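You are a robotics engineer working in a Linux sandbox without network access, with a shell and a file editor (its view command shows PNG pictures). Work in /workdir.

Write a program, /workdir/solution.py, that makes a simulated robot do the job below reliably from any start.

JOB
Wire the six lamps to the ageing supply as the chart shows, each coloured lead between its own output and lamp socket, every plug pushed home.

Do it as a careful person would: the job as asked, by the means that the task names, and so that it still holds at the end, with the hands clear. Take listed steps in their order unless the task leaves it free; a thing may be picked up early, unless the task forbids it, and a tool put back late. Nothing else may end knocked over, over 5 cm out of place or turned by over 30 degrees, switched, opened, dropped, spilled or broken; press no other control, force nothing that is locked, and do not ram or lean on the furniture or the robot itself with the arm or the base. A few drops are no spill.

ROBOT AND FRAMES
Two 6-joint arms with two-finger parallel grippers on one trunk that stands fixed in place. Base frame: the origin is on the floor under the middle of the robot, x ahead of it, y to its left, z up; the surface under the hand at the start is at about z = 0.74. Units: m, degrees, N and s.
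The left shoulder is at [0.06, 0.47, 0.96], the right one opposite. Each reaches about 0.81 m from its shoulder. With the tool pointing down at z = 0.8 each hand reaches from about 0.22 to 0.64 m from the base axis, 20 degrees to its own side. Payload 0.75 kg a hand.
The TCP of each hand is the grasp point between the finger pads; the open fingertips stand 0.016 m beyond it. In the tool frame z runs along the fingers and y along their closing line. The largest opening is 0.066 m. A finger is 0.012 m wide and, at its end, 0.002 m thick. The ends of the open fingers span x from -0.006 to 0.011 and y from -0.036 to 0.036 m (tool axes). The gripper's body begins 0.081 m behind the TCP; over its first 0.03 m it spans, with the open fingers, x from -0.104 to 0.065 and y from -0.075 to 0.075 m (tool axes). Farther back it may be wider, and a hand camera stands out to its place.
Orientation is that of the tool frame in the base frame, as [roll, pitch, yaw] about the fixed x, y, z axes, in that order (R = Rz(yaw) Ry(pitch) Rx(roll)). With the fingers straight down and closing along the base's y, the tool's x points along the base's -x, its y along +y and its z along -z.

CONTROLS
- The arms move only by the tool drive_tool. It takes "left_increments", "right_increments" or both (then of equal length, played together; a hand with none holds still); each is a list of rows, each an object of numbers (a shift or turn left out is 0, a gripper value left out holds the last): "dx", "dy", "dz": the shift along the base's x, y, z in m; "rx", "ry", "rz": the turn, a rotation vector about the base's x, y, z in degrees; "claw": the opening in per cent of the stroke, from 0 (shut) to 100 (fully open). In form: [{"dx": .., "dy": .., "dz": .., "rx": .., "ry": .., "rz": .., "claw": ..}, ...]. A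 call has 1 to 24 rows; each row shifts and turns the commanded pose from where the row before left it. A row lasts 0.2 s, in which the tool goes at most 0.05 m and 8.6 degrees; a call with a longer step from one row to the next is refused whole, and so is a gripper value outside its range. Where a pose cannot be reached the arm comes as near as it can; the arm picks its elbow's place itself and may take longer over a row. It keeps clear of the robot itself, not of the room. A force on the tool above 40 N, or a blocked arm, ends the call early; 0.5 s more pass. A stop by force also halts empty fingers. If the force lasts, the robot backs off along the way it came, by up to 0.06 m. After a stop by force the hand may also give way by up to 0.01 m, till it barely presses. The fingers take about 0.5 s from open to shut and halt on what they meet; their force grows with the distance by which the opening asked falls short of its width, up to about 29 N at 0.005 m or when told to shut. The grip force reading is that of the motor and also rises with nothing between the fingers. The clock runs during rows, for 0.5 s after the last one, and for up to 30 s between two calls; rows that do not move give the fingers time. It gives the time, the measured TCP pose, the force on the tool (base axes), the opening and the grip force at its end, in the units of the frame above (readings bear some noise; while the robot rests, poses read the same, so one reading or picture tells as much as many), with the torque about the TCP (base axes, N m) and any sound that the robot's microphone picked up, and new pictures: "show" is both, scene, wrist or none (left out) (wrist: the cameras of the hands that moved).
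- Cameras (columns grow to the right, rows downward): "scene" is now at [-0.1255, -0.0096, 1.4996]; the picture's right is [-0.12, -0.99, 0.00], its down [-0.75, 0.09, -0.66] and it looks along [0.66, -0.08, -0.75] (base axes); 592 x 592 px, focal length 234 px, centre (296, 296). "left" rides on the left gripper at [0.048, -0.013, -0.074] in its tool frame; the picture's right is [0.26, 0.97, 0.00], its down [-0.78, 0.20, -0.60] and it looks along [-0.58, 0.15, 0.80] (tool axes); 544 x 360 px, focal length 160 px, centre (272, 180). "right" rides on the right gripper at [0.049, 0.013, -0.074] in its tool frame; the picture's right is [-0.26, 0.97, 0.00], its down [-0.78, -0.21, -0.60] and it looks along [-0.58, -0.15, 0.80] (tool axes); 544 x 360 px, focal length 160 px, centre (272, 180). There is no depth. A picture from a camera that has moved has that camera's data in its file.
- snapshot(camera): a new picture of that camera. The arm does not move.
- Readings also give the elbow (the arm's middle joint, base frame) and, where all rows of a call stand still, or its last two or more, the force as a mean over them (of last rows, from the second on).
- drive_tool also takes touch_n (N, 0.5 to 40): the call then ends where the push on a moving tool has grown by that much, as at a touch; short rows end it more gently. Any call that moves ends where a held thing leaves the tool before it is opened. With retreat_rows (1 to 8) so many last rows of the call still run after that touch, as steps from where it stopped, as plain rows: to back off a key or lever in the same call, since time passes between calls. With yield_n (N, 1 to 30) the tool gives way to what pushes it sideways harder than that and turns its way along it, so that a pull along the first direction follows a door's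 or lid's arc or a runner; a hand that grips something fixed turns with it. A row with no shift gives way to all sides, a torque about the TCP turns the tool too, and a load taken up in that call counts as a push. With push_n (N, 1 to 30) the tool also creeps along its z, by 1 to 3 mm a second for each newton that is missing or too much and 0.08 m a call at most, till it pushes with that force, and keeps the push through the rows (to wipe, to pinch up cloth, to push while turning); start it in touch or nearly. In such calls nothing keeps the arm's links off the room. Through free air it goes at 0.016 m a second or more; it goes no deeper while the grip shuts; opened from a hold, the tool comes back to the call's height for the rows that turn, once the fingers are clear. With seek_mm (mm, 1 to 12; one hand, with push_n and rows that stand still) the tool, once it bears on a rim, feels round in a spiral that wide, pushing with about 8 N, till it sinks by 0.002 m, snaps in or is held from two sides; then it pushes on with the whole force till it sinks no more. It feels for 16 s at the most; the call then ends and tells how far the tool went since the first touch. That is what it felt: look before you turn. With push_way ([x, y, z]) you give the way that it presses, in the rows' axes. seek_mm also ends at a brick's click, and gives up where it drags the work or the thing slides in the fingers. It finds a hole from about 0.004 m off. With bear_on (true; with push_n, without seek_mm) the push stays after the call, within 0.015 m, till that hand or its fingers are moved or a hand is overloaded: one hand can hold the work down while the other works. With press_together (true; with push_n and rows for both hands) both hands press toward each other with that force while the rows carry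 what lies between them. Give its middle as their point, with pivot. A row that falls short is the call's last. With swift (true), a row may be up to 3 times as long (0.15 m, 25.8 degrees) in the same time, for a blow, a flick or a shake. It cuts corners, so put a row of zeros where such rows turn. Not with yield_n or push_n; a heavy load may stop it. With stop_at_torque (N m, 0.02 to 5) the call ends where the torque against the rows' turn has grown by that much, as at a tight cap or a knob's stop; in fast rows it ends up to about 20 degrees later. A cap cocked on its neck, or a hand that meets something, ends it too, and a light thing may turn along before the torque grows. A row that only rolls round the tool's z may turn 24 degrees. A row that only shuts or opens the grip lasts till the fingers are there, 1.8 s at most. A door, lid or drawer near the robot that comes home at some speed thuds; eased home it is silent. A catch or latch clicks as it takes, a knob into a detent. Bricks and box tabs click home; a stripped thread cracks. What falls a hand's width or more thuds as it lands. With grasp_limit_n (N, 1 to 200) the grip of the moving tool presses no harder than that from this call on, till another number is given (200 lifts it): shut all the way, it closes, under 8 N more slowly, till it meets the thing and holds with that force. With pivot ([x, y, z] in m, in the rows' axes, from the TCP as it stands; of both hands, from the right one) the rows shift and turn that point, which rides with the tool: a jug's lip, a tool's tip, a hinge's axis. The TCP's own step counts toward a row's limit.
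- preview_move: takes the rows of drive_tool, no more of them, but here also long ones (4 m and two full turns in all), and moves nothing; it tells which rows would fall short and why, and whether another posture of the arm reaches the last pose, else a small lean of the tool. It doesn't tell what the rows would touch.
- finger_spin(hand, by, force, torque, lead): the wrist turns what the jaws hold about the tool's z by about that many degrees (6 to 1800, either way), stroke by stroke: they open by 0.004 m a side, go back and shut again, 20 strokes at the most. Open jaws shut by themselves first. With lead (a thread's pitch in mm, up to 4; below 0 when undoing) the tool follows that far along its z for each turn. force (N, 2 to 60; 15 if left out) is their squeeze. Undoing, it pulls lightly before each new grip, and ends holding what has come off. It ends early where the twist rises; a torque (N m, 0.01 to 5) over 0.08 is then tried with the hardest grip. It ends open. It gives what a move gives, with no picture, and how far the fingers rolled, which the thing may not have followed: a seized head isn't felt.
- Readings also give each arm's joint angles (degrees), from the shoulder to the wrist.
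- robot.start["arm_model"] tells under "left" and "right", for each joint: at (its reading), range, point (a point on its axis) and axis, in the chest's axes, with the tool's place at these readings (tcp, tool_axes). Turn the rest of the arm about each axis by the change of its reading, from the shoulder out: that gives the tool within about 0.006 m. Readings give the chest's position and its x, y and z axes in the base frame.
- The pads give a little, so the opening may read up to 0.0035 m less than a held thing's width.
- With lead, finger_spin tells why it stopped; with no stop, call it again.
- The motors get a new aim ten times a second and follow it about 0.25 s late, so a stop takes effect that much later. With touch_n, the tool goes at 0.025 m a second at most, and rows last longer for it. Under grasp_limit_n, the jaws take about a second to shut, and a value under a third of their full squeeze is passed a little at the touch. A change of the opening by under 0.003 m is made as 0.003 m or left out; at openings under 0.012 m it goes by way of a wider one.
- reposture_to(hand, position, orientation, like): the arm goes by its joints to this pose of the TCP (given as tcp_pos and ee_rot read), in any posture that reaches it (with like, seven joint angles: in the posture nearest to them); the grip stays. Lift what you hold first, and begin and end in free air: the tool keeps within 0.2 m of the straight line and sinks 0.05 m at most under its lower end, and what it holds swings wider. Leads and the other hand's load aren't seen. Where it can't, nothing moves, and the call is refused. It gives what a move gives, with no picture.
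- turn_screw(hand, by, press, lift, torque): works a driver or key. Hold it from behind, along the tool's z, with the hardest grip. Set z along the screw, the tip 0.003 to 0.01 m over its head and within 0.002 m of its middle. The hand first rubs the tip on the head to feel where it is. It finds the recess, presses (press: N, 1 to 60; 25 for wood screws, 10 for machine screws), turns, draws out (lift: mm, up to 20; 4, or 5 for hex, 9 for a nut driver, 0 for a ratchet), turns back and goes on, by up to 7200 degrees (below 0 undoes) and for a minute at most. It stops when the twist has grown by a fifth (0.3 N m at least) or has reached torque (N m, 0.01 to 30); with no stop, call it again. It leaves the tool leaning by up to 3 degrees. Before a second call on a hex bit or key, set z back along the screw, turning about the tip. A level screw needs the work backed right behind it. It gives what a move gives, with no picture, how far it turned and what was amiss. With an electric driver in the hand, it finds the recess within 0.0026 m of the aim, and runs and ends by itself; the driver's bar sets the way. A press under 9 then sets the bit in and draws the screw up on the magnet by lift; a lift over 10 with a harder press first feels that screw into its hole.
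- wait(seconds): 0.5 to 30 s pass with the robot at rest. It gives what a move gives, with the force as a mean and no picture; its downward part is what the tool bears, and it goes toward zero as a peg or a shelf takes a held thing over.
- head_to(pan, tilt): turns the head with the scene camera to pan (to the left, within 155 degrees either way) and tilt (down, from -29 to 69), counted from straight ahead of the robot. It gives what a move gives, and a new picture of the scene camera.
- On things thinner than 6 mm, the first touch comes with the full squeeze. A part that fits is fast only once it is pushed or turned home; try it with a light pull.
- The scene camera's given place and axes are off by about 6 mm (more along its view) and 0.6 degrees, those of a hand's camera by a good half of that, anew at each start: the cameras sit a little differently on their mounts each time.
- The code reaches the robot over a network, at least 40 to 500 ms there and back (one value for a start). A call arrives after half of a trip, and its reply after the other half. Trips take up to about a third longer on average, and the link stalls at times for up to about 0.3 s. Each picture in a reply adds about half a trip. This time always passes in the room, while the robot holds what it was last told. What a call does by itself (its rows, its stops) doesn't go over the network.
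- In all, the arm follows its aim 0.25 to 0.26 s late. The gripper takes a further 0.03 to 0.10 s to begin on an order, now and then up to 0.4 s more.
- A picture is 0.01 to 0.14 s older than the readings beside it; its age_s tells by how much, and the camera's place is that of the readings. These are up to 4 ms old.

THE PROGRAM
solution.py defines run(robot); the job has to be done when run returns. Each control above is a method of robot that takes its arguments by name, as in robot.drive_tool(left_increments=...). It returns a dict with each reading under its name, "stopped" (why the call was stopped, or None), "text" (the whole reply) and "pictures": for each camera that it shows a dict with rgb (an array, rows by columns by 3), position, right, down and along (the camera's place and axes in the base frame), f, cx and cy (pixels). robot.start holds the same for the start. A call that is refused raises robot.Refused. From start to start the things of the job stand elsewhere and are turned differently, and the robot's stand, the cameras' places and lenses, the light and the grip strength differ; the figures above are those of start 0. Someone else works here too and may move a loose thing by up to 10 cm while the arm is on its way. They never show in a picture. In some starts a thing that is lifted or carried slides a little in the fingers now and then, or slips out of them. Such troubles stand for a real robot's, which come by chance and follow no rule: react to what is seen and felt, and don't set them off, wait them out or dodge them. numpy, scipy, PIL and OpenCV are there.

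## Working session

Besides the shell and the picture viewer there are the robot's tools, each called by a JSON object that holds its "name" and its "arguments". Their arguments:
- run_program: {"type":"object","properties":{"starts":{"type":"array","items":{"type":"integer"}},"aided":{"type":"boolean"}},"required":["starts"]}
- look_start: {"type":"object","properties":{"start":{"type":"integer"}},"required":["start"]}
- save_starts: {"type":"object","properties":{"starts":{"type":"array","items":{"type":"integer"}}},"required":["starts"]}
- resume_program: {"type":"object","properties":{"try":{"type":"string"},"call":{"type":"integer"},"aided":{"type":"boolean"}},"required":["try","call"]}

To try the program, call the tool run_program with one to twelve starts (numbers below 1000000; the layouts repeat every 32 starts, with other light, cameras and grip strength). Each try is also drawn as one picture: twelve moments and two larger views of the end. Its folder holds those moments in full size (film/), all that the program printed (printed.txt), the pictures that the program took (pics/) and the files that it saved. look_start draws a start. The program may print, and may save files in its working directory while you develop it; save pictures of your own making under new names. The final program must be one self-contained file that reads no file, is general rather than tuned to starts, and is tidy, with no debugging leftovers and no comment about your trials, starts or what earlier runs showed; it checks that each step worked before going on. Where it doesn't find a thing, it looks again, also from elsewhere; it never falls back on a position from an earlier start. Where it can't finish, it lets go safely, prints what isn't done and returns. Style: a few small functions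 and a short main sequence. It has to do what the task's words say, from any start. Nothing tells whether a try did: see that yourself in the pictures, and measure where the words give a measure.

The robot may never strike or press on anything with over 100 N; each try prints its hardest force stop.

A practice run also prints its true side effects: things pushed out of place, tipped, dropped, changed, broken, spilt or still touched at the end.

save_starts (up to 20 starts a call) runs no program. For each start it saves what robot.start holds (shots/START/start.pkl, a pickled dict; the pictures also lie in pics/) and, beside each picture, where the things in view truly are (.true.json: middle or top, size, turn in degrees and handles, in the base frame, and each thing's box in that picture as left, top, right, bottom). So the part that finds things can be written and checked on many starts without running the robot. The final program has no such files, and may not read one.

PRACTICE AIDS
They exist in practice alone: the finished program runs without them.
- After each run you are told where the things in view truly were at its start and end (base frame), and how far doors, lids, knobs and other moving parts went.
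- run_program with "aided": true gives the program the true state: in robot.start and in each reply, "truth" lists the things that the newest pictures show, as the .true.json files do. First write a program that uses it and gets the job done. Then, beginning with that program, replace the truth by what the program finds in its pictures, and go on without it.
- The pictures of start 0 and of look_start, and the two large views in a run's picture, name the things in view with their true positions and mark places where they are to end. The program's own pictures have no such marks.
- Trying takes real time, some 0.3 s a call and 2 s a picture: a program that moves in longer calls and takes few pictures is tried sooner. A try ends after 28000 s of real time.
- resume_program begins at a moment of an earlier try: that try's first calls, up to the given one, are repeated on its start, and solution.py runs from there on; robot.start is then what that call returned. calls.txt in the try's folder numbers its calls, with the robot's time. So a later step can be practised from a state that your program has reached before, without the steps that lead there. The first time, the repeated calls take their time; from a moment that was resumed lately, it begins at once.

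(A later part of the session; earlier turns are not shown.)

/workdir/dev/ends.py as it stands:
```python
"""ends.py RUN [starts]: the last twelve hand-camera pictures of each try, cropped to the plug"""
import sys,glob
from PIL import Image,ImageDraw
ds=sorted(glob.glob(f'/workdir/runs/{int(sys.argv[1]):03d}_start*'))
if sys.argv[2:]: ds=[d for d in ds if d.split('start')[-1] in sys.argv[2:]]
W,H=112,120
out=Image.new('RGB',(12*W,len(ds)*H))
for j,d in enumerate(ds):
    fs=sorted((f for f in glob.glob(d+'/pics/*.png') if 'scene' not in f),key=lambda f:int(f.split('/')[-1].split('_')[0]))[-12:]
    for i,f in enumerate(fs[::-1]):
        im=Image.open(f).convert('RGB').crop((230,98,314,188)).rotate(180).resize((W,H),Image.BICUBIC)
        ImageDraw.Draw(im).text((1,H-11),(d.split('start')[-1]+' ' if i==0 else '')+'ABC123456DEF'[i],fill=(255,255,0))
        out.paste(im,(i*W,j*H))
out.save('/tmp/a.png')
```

View /tmp/a.png

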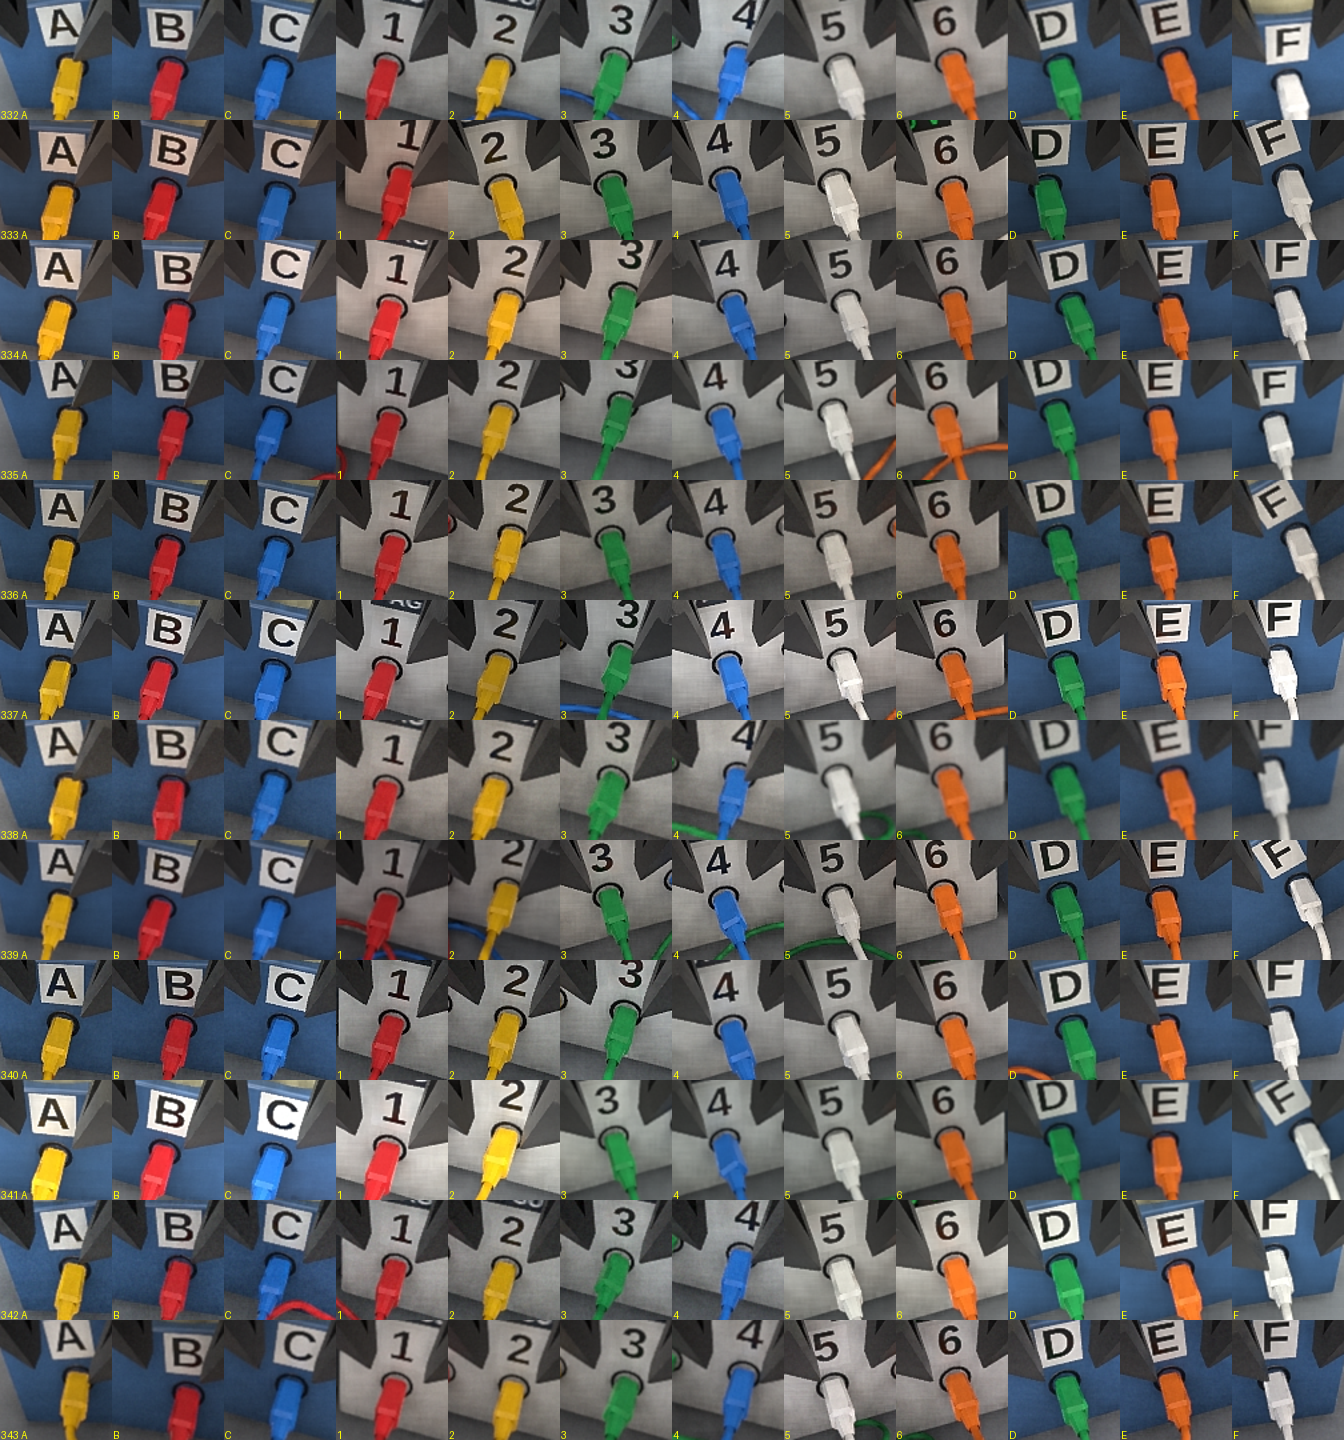

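{"name": "run_program", "arguments": {"starts": [344,345,346,347,348,349,350,351]}}

```text
start 344: the program ran to its end; ended at 1238 s after 792 calls; force stops 0; side effects: none; picture: runs/039_start344/film.png
truly, at the start (base frame, m): red lead middle [0.284, -0.029, 0.743]; red plug middle [0.245, 0.105, 0.746], turned 81.0 degrees; red plug middle [0.297, 0.108, 0.746], turned -76.0 degrees; yellow lead middle [0.308, 0.261, 0.744]; yellow plug middle [0.362, 0.383, 0.746], turned -33.0 degrees; yellow plug middle [0.409, 0.362, 0.746], turned -2.0 degrees; green lead middle [0.314, -0.258, 0.743]; green plug middle [0.253, -0.383, 0.746], turned -125.0 degrees; green plug middle [0.301, -0.396, 0.746], turned -84.0 degrees; blue lead middle [0.265, 0.163, 0.743]; blue plug middle [0.258, 0.3, 0.747], turned -95.0 degrees; blue plug middle [0.313, 0.295, 0.746], turned 137.0 degrees; white lead middle [0.406, -0.301, 0.743]; white plug middle [0.414, -0.44, 0.746], turned -96.0 degrees; white plug middle [0.462, -0.428, 0.746], turned -55.0 degrees; orange lead middle [0.352, 0.051, 0.743]
truly, at the end (base frame, m): red lead middle [0.371, 0.222, 0.756]; red plug middle [0.48, 0.125, 0.779], turned 7.0 degrees; red plug middle [0.481, 0.32, 0.78], turned 90.0 degrees; yellow lead middle [0.39, 0.236, 0.76]; yellow plug middle [0.481, 0.414, 0.78], turned 80.0 degrees; yellow plug middle [0.481, 0.075, 0.78], turned 171.0 degrees; green lead middle [0.389, -0.073, 0.772]; green plug middle [0.481, 0.025, 0.78], turned -96.0 degrees; green plug middle [0.481, -0.226, 0.78], turned -90.0 degrees; blue lead middle [0.406, 0.104, 0.759]; blue plug middle [0.481, -0.025, 0.78], turned -90.0 degrees; blue plug middle [0.481, 0.226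, 0.78], turned -83.0 degrees; white lead middle [0.403, -0.233, 0.763]; white plug middle [0.481, -0.075, 0.78], turned 163.0 degrees; white plug middle [0.481, -0.414, 0.78], turned 100.0 degrees; orange lead middle [0.428, -0.206, 0.754]
Retrying: a cable lies over the yellow plug
Retrying: a cable lies over the yellow plug
All six leads are wired as the chart shows: {'orange': '6E', 'blue': '4C', 'red': '1B', 'green': '3D', 'white': '5F', 'yellow': '2A'}

start 345: the program ran to its end; ended at 934 s after 766 calls; force stops 0; side effects: none; picture: runs/039_start345/film.png
truly, at the start (base frame, m): red lead middle [0.314, 0.046, 0.743]; red plug middle [0.3, 0.184, 0.746], turned 13.0 degrees; red plug middle [0.35, 0.18, 0.746], turned -5.0 degrees; yellow lead middle [0.46, 0.196, 0.743]; yellow plug middle [0.393, 0.317, 0.746], turned -105.0 degrees; yellow plug middle [0.44, 0.333, 0.746], turned -80.0 degrees; green lead middle [0.305, -0.314, 0.743]; green plug middle [0.352, -0.444, 0.746], turned -79.0 degrees; green plug middle [0.395, -0.419, 0.746], turned -38.0 degrees; blue lead middle [0.281, 0.355, 0.743]; blue plug middle [0.279, 0.494, 0.746], turned -57.0 degrees; blue plug middle [0.329, 0.485, 0.746], turned -142.0 degrees; white lead middle [0.463, -0.189, 0.743]; white plug middle [0.438, -0.325, 0.746], turned -110.0 degrees; white plug middle [0.488, -0.325, 0.746], turned -68.0 degrees; orange lead middle [0.348, 0.142, 0.747]
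truly, at the end (base frame, m): red lead middle [0.465, 0.247, 0.756]; red plug middle [0.531, 0.37, 0.78], turned 89.0 degrees; yellow lead middle [0.434, 0.294, 0.761]; yellow plug middle [0.531, 0.464, 0.78], turned -105.0 degrees; green lead middle [0.493, -0.013, 0.761]; green plug middle [0.531, -0.176, 0.78], turned -179.0 degrees; blue lead middle [0.451, 0.148, 0.765]; white lead middle [0.446, -0.195, 0.769]; white plug middle [0.53, -0.025, 0.779], turned 160.0 degrees; white plug middle [0.531, -0.364, 0.78], turned -13.0 degrees; orange lead middle [0.421, -0.149, 0.777]; orange plug middle [0.531, -0.075, 0.78], turned -90.0 degrees; orange plug middle [0.531, -0.27, 0.78], turned -97.0 degrees; sample lamp middle [0.595, 0.464, 0.848], turned 90.0 degrees; sample lamp middle [0.595, 0.37, 0.848], turned 140.0 degrees; sample lamp middle [0.595, -0.364, 0.848], turned -170.0 degrees
Retrying: a cable lies over the yellow plug
Retrying: a cable lies over the yellow plug
All six leads are wired as the chart shows: {'white': '5F', 'orange': '6E', 'yellow': '2A', 'red': '1B', 'green': '3D', 'blue': '4C'}

start 346: the program ran to its end; ended at 728 s after 597 calls; force stops 1, the hardest at 40 N; side effects: none; picture: runs/039_start346/film.png
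truly, at the start (base frame, m): red lead middle [0.258, 0.002, 0.743]; red plug middle [0.234, 0.138, 0.746], turned -114.0 degrees; red plug middle [0.284, 0.138, 0.746], turned -63.0 degrees; yellow lead middle [0.442, 0.283, 0.743]; yellow plug middle [0.418, 0.419, 0.746], turned -124.0 degrees; yellow plug middle [0.468, 0.419, 0.746], turned -99.0 degrees; green lead middle [0.329, -0.326, 0.743]; green plug middle [0.309, -0.431, 0.746], turned 137.0 degrees; green plug middle [0.349, -0.461, 0.746], turned -173.0 degrees; blue lead middle [0.312, 0.305, 0.743]; blue plug middle [0.332, 0.442, 0.746], turned -66.0 degrees; blue plug middle [0.379, 0.426, 0.746], turned -151.0 degrees; white lead middle [0.413, -0.243, 0.743]; white plug middle [0.355, -0.369, 0.746], turned 53.0 degrees; white plug middle [0.403, -0.381, 0.746], turned -83.0 degrees; orange lead middle [0.395, 0.003, 0.743]
truly, at the end (base frame, m): red lead middle [0.356, 0.215, 0.756]; red plug middle [0.481, 0.32, 0.78], turned -88.0 degrees; red plug middle [0.481, 0.125, 0.78], turned -147.0 degrees; yellow lead middle [0.387, 0.246, 0.769]; yellow plug middle [0.481, 0.075, 0.78], turned 97.0 degrees; yellow plug middle [0.481, 0.414, 0.78], turned 88.0 degrees; green lead middle [0.391, -0.103, 0.761]; green plug middle [0.481, 0.025, 0.78], turned -87.0 degrees; green plug middle [0.481, -0.226, 0.78], turned -72.0 degrees; blue lead middle [0.421, 0.067, 0.763]; blue plug middle [0.481, -0.025, 0.78], turned -87.0 degrees; blue plug middle [0.481, 0.226, 0.78], turned 1.0 degrees; white lead middle [0.389, -0.244, 0.771]; white plug middle [0.481, -0.075, 0.78], turned 35.0 degrees; white plug middle [0.48, -0.414, 0.78], turned -15.0 degrees; orange lead middle [0.37, -0.22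, 0.758]
All six leads are wired as the chart shows: {'orange': '6E', 'red': '1B', 'green': '3D', 'white': '5F', 'blue': '4C', 'yellow': '2A'}

start 347: the program ran to its end; ended at 911 s after 663 calls; force stops 0; side effects: none; picture: runs/039_start347/film.png
truly, at the start (base frame, m): red lead middle [0.341, 0.028, 0.744]; red plug middle [0.26, 0.136, 0.746], turned -49.0 degrees; red plug middle [0.296, 0.161, 0.747], turned -59.0 degrees; yellow lead middle [0.323, 0.359, 0.747]; yellow plug middle [0.341, 0.496, 0.746], turned 28.0 degrees; yellow plug middle [0.388, 0.479, 0.746], turned 88.0 degrees; green lead middle [0.378, -0.3, 0.743]; green plug middle [0.332, -0.431, 0.746], turned 109.0 degrees; green plug middle [0.382, -0.438, 0.746], turned 4.0 degrees; blue lead middle [0.327, 0.254, 0.744]; blue plug middle [0.241, 0.371, 0.746], turned -151.0 degrees; blue plug middle [0.291, 0.38, 0.746], turned -130.0 degrees; white lead middle [0.421, -0.251, 0.744]; white plug middle [0.451, -0.394, 0.746], turned -32.0 degrees; white plug middle [0.48, -0.364, 0.746], turned -14.0 degrees; orange lead middle [0.362, 0.14, 0.744]
truly, at the end (base frame, m): red lead middle [0.442, 0.277, 0.767]; red plug middle [0.481, 0.37, 0.78], turned -77.0 degrees; yellow lead middle [0.39, 0.287, 0.769]; yellow plug middle [0.481, 0.464, 0.78], turned -174.0 degrees; green lead middle [0.419, -0.039, 0.771]; green plug middle [0.481, -0.176, 0.78], turned -104.0 degrees; blue lead middle [0.446, 0.112, 0.769]; blue plug middle [0.481, 0.276, 0.78], turned -90.0 degrees; white lead middle [0.41, -0.183, 0.762]; white plug middle [0.481, -0.025, 0.78], turned -92.0 degrees; white plug middle [0.481, -0.364, 0.78], turned 90.0 degrees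; orange lead middle [0.448, -0.106, 0.762]; orange plug middle [0.481, -0.075, 0.78], turned -97.0 degrees; orange plug middle [0.481, -0.27, 0.78], turned -104.0 degrees; sample lamp middle [0.545, 0.464, 0.848], turned 90.0 degrees; sample lamp middle [0.545, -0.364, 0.848], turned -170.0 degrees
All six leads are wired as the chart shows: {'orange': '6E', 'red': '1B', 'green': '3D', 'white': '5F', 'blue': '4C', 'yellow': '2A'}

start 348: the program ran to its end; ended at 842 s after 675 calls; force stops 0; side effects: none; picture: runs/039_start348/film.png
truly, at the start (base frame, m): red lead middle [0.238, -0.064, 0.743]; red plug middle [0.223, 0.074, 0.746], turned -117.0 degrees; red plug middle [0.272, 0.07, 0.746], turned -66.0 degrees; yellow lead middle [0.403, 0.229, 0.743]; yellow plug middle [0.351, 0.358, 0.746], turned -109.0 degrees; yellow plug middle [0.4, 0.368, 0.746], turned -91.0 degrees; green lead middle [0.269, -0.28, 0.743]; green plug middle [0.27, -0.419, 0.746], turned -99.0 degrees; green plug middle [0.319, -0.41, 0.746], turned -57.0 degrees; blue lead middle [0.399, 0.144, 0.744]; blue plug middle [0.329, 0.263, 0.746], turned 17.0 degrees; blue plug middle [0.377, 0.28, 0.746], turned -20.0 degrees; white lead middle [0.383, -0.237, 0.743]; white plug middle [0.389, -0.372, 0.746], turned -109.0 degrees; white plug middle [0.439, -0.366, 0.746], turned -155.0 degrees; orange lead middle [0.42, -0.15, 0.743]
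truly, at the end (base frame, m): red lead middle [0.387, 0.14, 0.776]; red plug middle [0.48, 0.27, 0.779], turned -20.0 degrees; yellow lead middle [0.393, 0.19, 0.774]; yellow plug middle [0.481, 0.364, 0.78], turned 96.0 degrees; green lead middle [0.43, -0.116, 0.765]; green plug middle [0.481, -0.276, 0.78], turned -116.0 degrees; blue lead middle [0.442, 0.015, 0.76]; blue plug middle [0.481, -0.075, 0.78], turned -92.0 degrees; white lead middle [0.383, -0.297, 0.767]; white plug middle [0.48, -0.464, 0.78], turned -87.0 degrees; white plug middle [0.481, -0.125, 0.78], turned 3.0 degrees; orange lead middle [0.378, -0.258, 0.762]; orange plug middle [0.48, -0.175, 0.78], turned -64.0 degrees; orange plug middle [0.481, -0.37, 0.78], turned 90.0 degrees; sample lamp middle [0.545, -0.464, 0.848], turned -170.0 degrees; sample lamp middle [0.545, -0.37, 0.848], turned 140.0 degrees
Retrying: there is no spot for the white plug
All six leads are wired as the chart shows: {'blue': '4C', 'red': '1B', 'orange': '6E', 'green': '3D', 'white': '5F', 'yellow': '2A'}

start 349: the program ran to its end; ended at 734 s after 660 calls; force stops 0; side effects: none; picture: runs/039_start349/film.png
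truly, at the start (base frame, m): red lead middle [0.309, -0.062, 0.743]; red plug middle [0.231, 0.05, 0.746], turned -65.0 degrees; red plug middle [0.273, 0.074, 0.746], turned 116.0 degrees; yellow lead middle [0.338, 0.192, 0.743]; yellow plug middle [0.359, 0.33, 0.746], turned 156.0 degrees; yellow plug middle [0.406, 0.313, 0.746], turned -108.0 degrees; green lead middle [0.237, -0.185, 0.744]; green plug middle [0.213, -0.323, 0.746], turned 148.0 degrees; green plug middle [0.262, -0.319, 0.746], turned -129.0 degrees; blue lead middle [0.263, 0.32, 0.743]; blue plug middle [0.281, 0.458, 0.746], turned -65.0 degrees; blue plug middle [0.329, 0.443, 0.746], turned -150.0 degrees; white lead middle [0.269, -0.129, 0.744]; white plug middle [0.315, -0.263, 0.746], turned 19.0 degrees; white plug middle [0.35, -0.235, 0.746], turned 18.0 degrees; orange lead middle [0.356, 0.094, 0.745]
truly, at the end (base frame, m): red lead middle [0.437, 0.264, 0.754]; red plug middle [0.481, 0.37, 0.78], turned 83.0 degrees; yellow lead middle [0.384, 0.296, 0.76]; yellow plug middle [0.481, 0.464, 0.78], turned 91.0 degrees; green lead middle [0.428, -0.019, 0.761]; green plug middle [0.481, -0.176, 0.78], turned -98.0 degrees; blue lead middle [0.388, 0.162, 0.769]; white lead middle [0.419, -0.18, 0.766]; white plug middle [0.481, -0.364, 0.78], turned 90.0 degrees; orange lead middle [0.369, -0.168, 0.762]; orange plug middle [0.481, -0.075, 0.78], turned -90.0 degrees; orange plug middle [0.481, -0.27, 0.78], turned -142.0 degrees; sample lamp middle [0.545, 0.464, 0.848], turned 90.0 degrees; sample lamp middle [0.545, 0.37, 0.848], turned 140.0 degrees; sample lamp middle [0.545, -0.364, 0.848], turned -170.0 degrees; sample lamp middle [0.545, 0.276, 0.848], turned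 -170.0 degrees
A plug was heard to come out; checking them all.
Retrying: stopped in row 11 (right hand): the held thing left the tool; the commanded pose is now the measured one
All six leads are wired as the chart shows: {'orange': '6E', 'blue': '4C', 'yellow': '2A', 'red': '1B', 'green': '3D', 'white': '5F'}

start 350: the program ran to its end; ended at 1116 s after 927 calls; force stops 0; side effects: none; picture: runs/039_start350/film.png
truly, at the start (base frame, m): red lead middle [0.32, 0.085, 0.743]; red plug middle [0.274, 0.216, 0.746], turned -105.0 degrees; red plug middle [0.323, 0.224, 0.746], turned -54.0 degrees; yellow lead middle [0.462, 0.228, 0.743]; yellow plug middle [0.422, 0.355, 0.746], turned -77.0 degrees; yellow plug middle [0.47, 0.37, 0.746], turned -2.0 degrees; green lead middle [0.318, -0.372, 0.743]; green plug middle [0.343, -0.508, 0.746], turned -89.0 degrees; green plug middle [0.389, -0.491, 0.746], turned -47.0 degrees; blue lead middle [0.354, 0.331, 0.743]; blue plug middle [0.33, 0.468, 0.746], turned -48.0 degrees; blue plug middle [0.38, 0.467, 0.746], turned -133.0 degrees; white lead middle [0.394, -0.206, 0.743]; white plug middle [0.375, -0.288, 0.746], turned -63.0 degrees; white plug middle [0.422, -0.305, 0.746], turned -34.0 degrees; orange lead middle [0.41, -0.074, 0.743]
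truly, at the end (base frame, m): red lead middle [0.416, 0.2, 0.763]; red plug middle [0.48, 0.125, 0.78], turned 33.0 degrees; red plug middle [0.48, 0.32, 0.78], turned 99.0 degrees; yellow lead middle [0.401, 0.243, 0.771]; yellow plug middle [0.481, 0.075, 0.78], turned 90.0 degrees; yellow plug middle [0.48, 0.414, 0.78], turned 86.0 degrees; green lead middle [0.433, -0.091, 0.77]; green plug middle [0.481, 0.025, 0.78], turned -166.0 degrees; green plug middle [0.481, -0.225, 0.78], turned 94.0 degrees; blue lead middle [0.417, 0.067, 0.758]; blue plug middle [0.481, -0.025, 0.78], turned -86.0 degrees; blue plug middle [0.48, 0.226, 0.78], turned 6.0 degrees; white lead middle [0.437, -0.235, 0.766]; white plug middle [0.481, -0.075, 0.78], turned -90.0 degrees; white plug middle [0.481, -0.413, 0.78], turned 89.0 degrees; orange lead middle [0.359, -0.247, 0.76]
Retrying: something is in the fingers' way
Retrying: a cable lies over the green plug
A plug was heard to come out; checking them all.
All six leads are wired as the chart shows: {'white': '5F', 'red': '1B', 'orange': '6E', 'green': '3D', 'blue': '4C', 'yellow': '2A'}

start 351: the program ran to its end; ended at 748 s after 641 calls; force stops 1, the hardest at 40 N; side effects: none; picture: runs/039_start351/film.png
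truly, at the start (base frame, m): red lead middle [0.326, 0.024, 0.745]; red plug middle [0.265, 0.132, 0.746], turned 46.0 degrees; red plug middle [0.313, 0.143, 0.746], turned 142.0 degrees; yellow lead middle [0.449, 0.302, 0.743]; yellow plug middle [0.384, 0.417, 0.746], turned 144.0 degrees; yellow plug middle [0.427, 0.443, 0.746], turned 22.0 degrees; green lead middle [0.331, -0.341, 0.743]; green plug middle [0.354, -0.477, 0.746], turned -147.0 degrees; green plug middle [0.401, -0.461, 0.746], turned 19.0 degrees; blue lead middle [0.394, 0.379, 0.743]; blue plug middle [0.352, 0.511, 0.746], turned -41.0 degrees; blue plug middle [0.402, 0.517, 0.746], turned -128.0 degrees; white lead middle [0.274, -0.19, 0.743]; white plug middle [0.331, -0.316, 0.747], turned -55.0 degrees; white plug middle [0.372, -0.287, 0.746], turned 146.0 degrees; orange lead middle [0.269, 0.05, 0.743]
truly, at the end (base frame, m): red lead middle [0.457, 0.18, 0.767]; red plug middle [0.481, 0.32, 0.78], turned 92.0 degrees; yellow lead middle [0.411, 0.231, 0.762]; yellow plug middle [0.481, 0.075, 0.78], turned 132.0 degrees; yellow plug middle [0.481, 0.414, 0.78], turned 90.0 degrees; green lead middle [0.416, -0.066, 0.761]; green plug middle [0.481, -0.226, 0.78], turned -54.0 degrees; blue lead middle [0.397, 0.125, 0.758]; blue plug middle [0.481, -0.025, 0.78], turned -90.0 degrees; blue plug middle [0.481, 0.226, 0.78], turned 112.0 degrees; white lead middle [0.386, -0.246, 0.757]; white plug middle [0.481, -0.414, 0.78], turned 97.0 degrees; white plug middle [0.481, -0.075, 0.78], turned -126.0 degrees; orange lead middle [0.431, -0.172, 0.761]; orange plug middle [0.481, -0.125, 0.78], turned -126.0 degrees; orange plug middle [0.48, -0.32, 0.78], turned 95.0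 degrees
Retrying: the orange plug could not be approached
All six leads are wired as the chart shows: {'red': '1B', 'white': '5F', 'orange': '6E', 'green': '3D', 'blue': '4C', 'yellow': '2A'}
```

```bash
cd /workdir/dev && python3 ends.py 39; cmp ../solution.py ../solution_final_v11.py && echo same
```

```text
same
```

View /tmp/a.png

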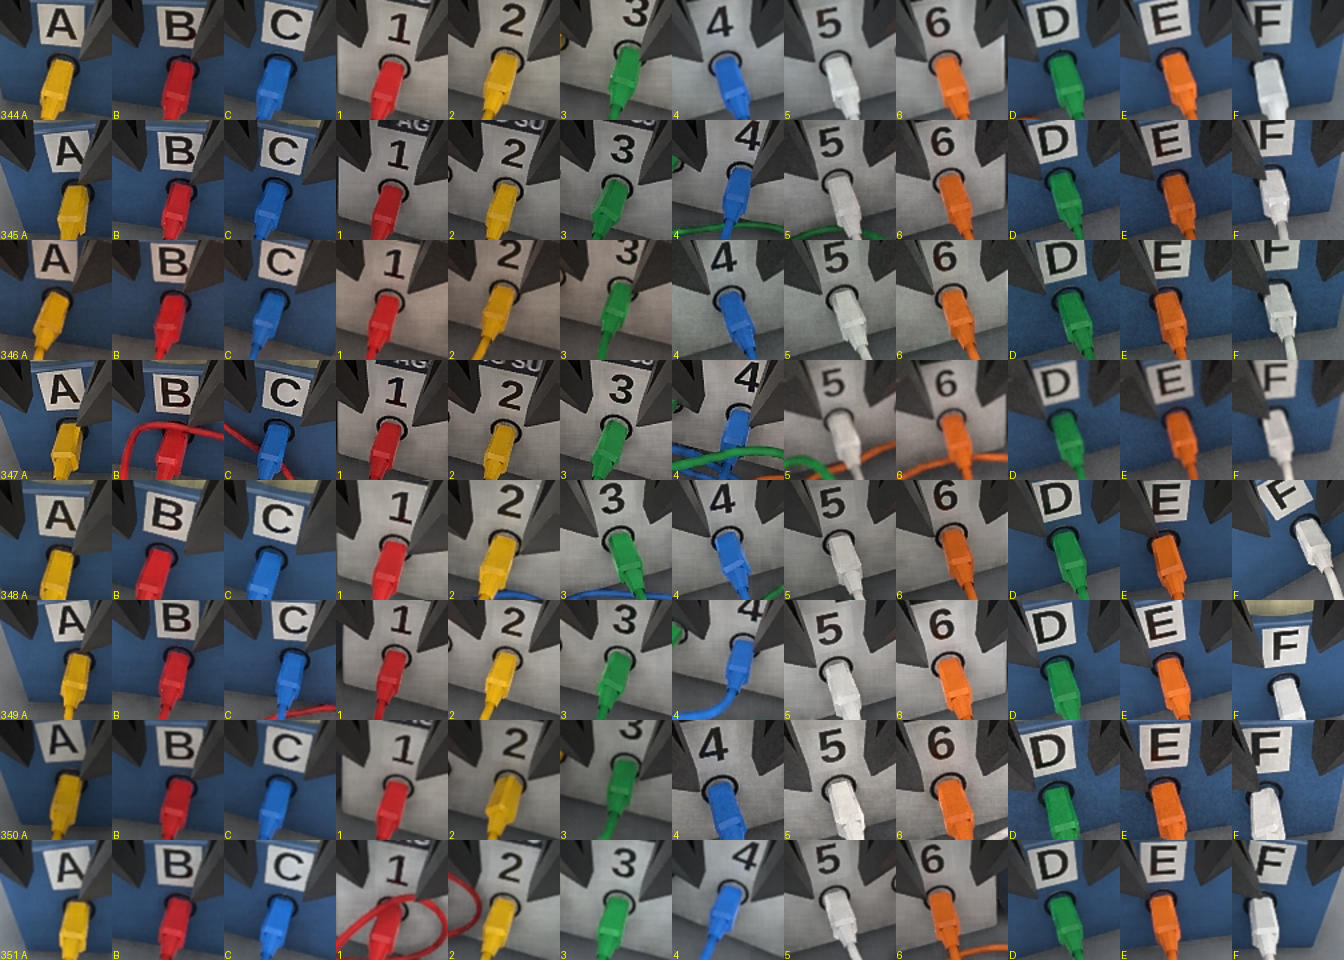

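```bash
cd /workdir && python3 - <<'EOF'
import glob
from PIL import Image
fs=sorted((f for f in glob.glob('runs/039_start351/pics/*.png') if 'scene' not in f),key=lambda f:int(f.split('/')[-1].split('_')[0]))
out=Image.new('RGB',(1200,450))
for i,f in enumerate([fs[-4],fs[-5]]):
    out.paste(Image.open(f).convert('RGB').crop((200,70,400,220)).rotate(180).resize((600,450),Image.BICUBIC),(600*i,0))
out.save('/tmp/b.png')
EOF
for k in "heard to come out" "left the tool\|slipped out" "Retrying" "All six" "Not done"; do echo "$k: $(grep -l "$k" runs/03[789]_start*/printed.txt | wc -l)"; done; for d in runs/03[789]_start*; do cmp -s $d/solution.py solution.py || echo differs $d; done
```

```text
heard to come out: 6
left the tool\|slipped out: 2
Retrying: 17
All six: 32
Not done: 0
```

View /tmp/b.png

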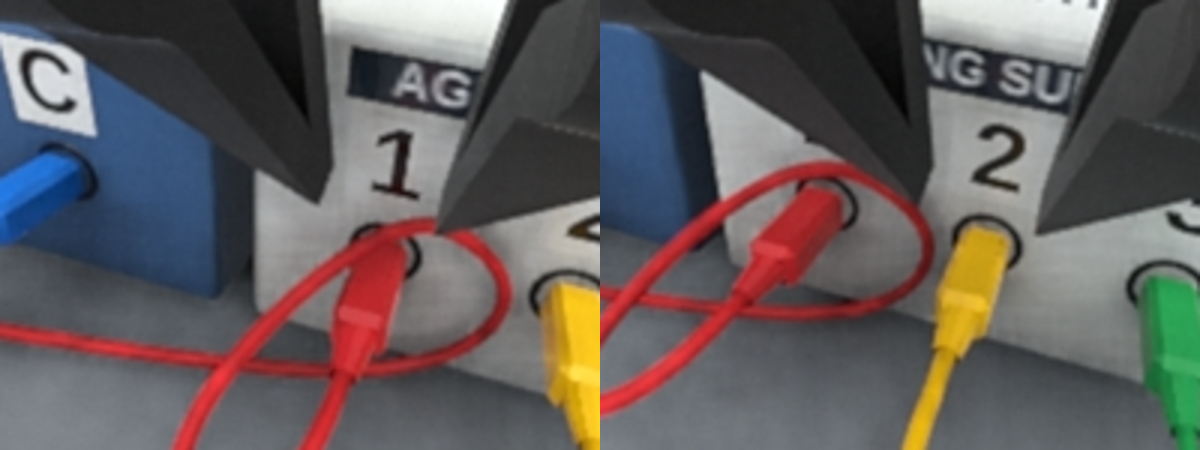

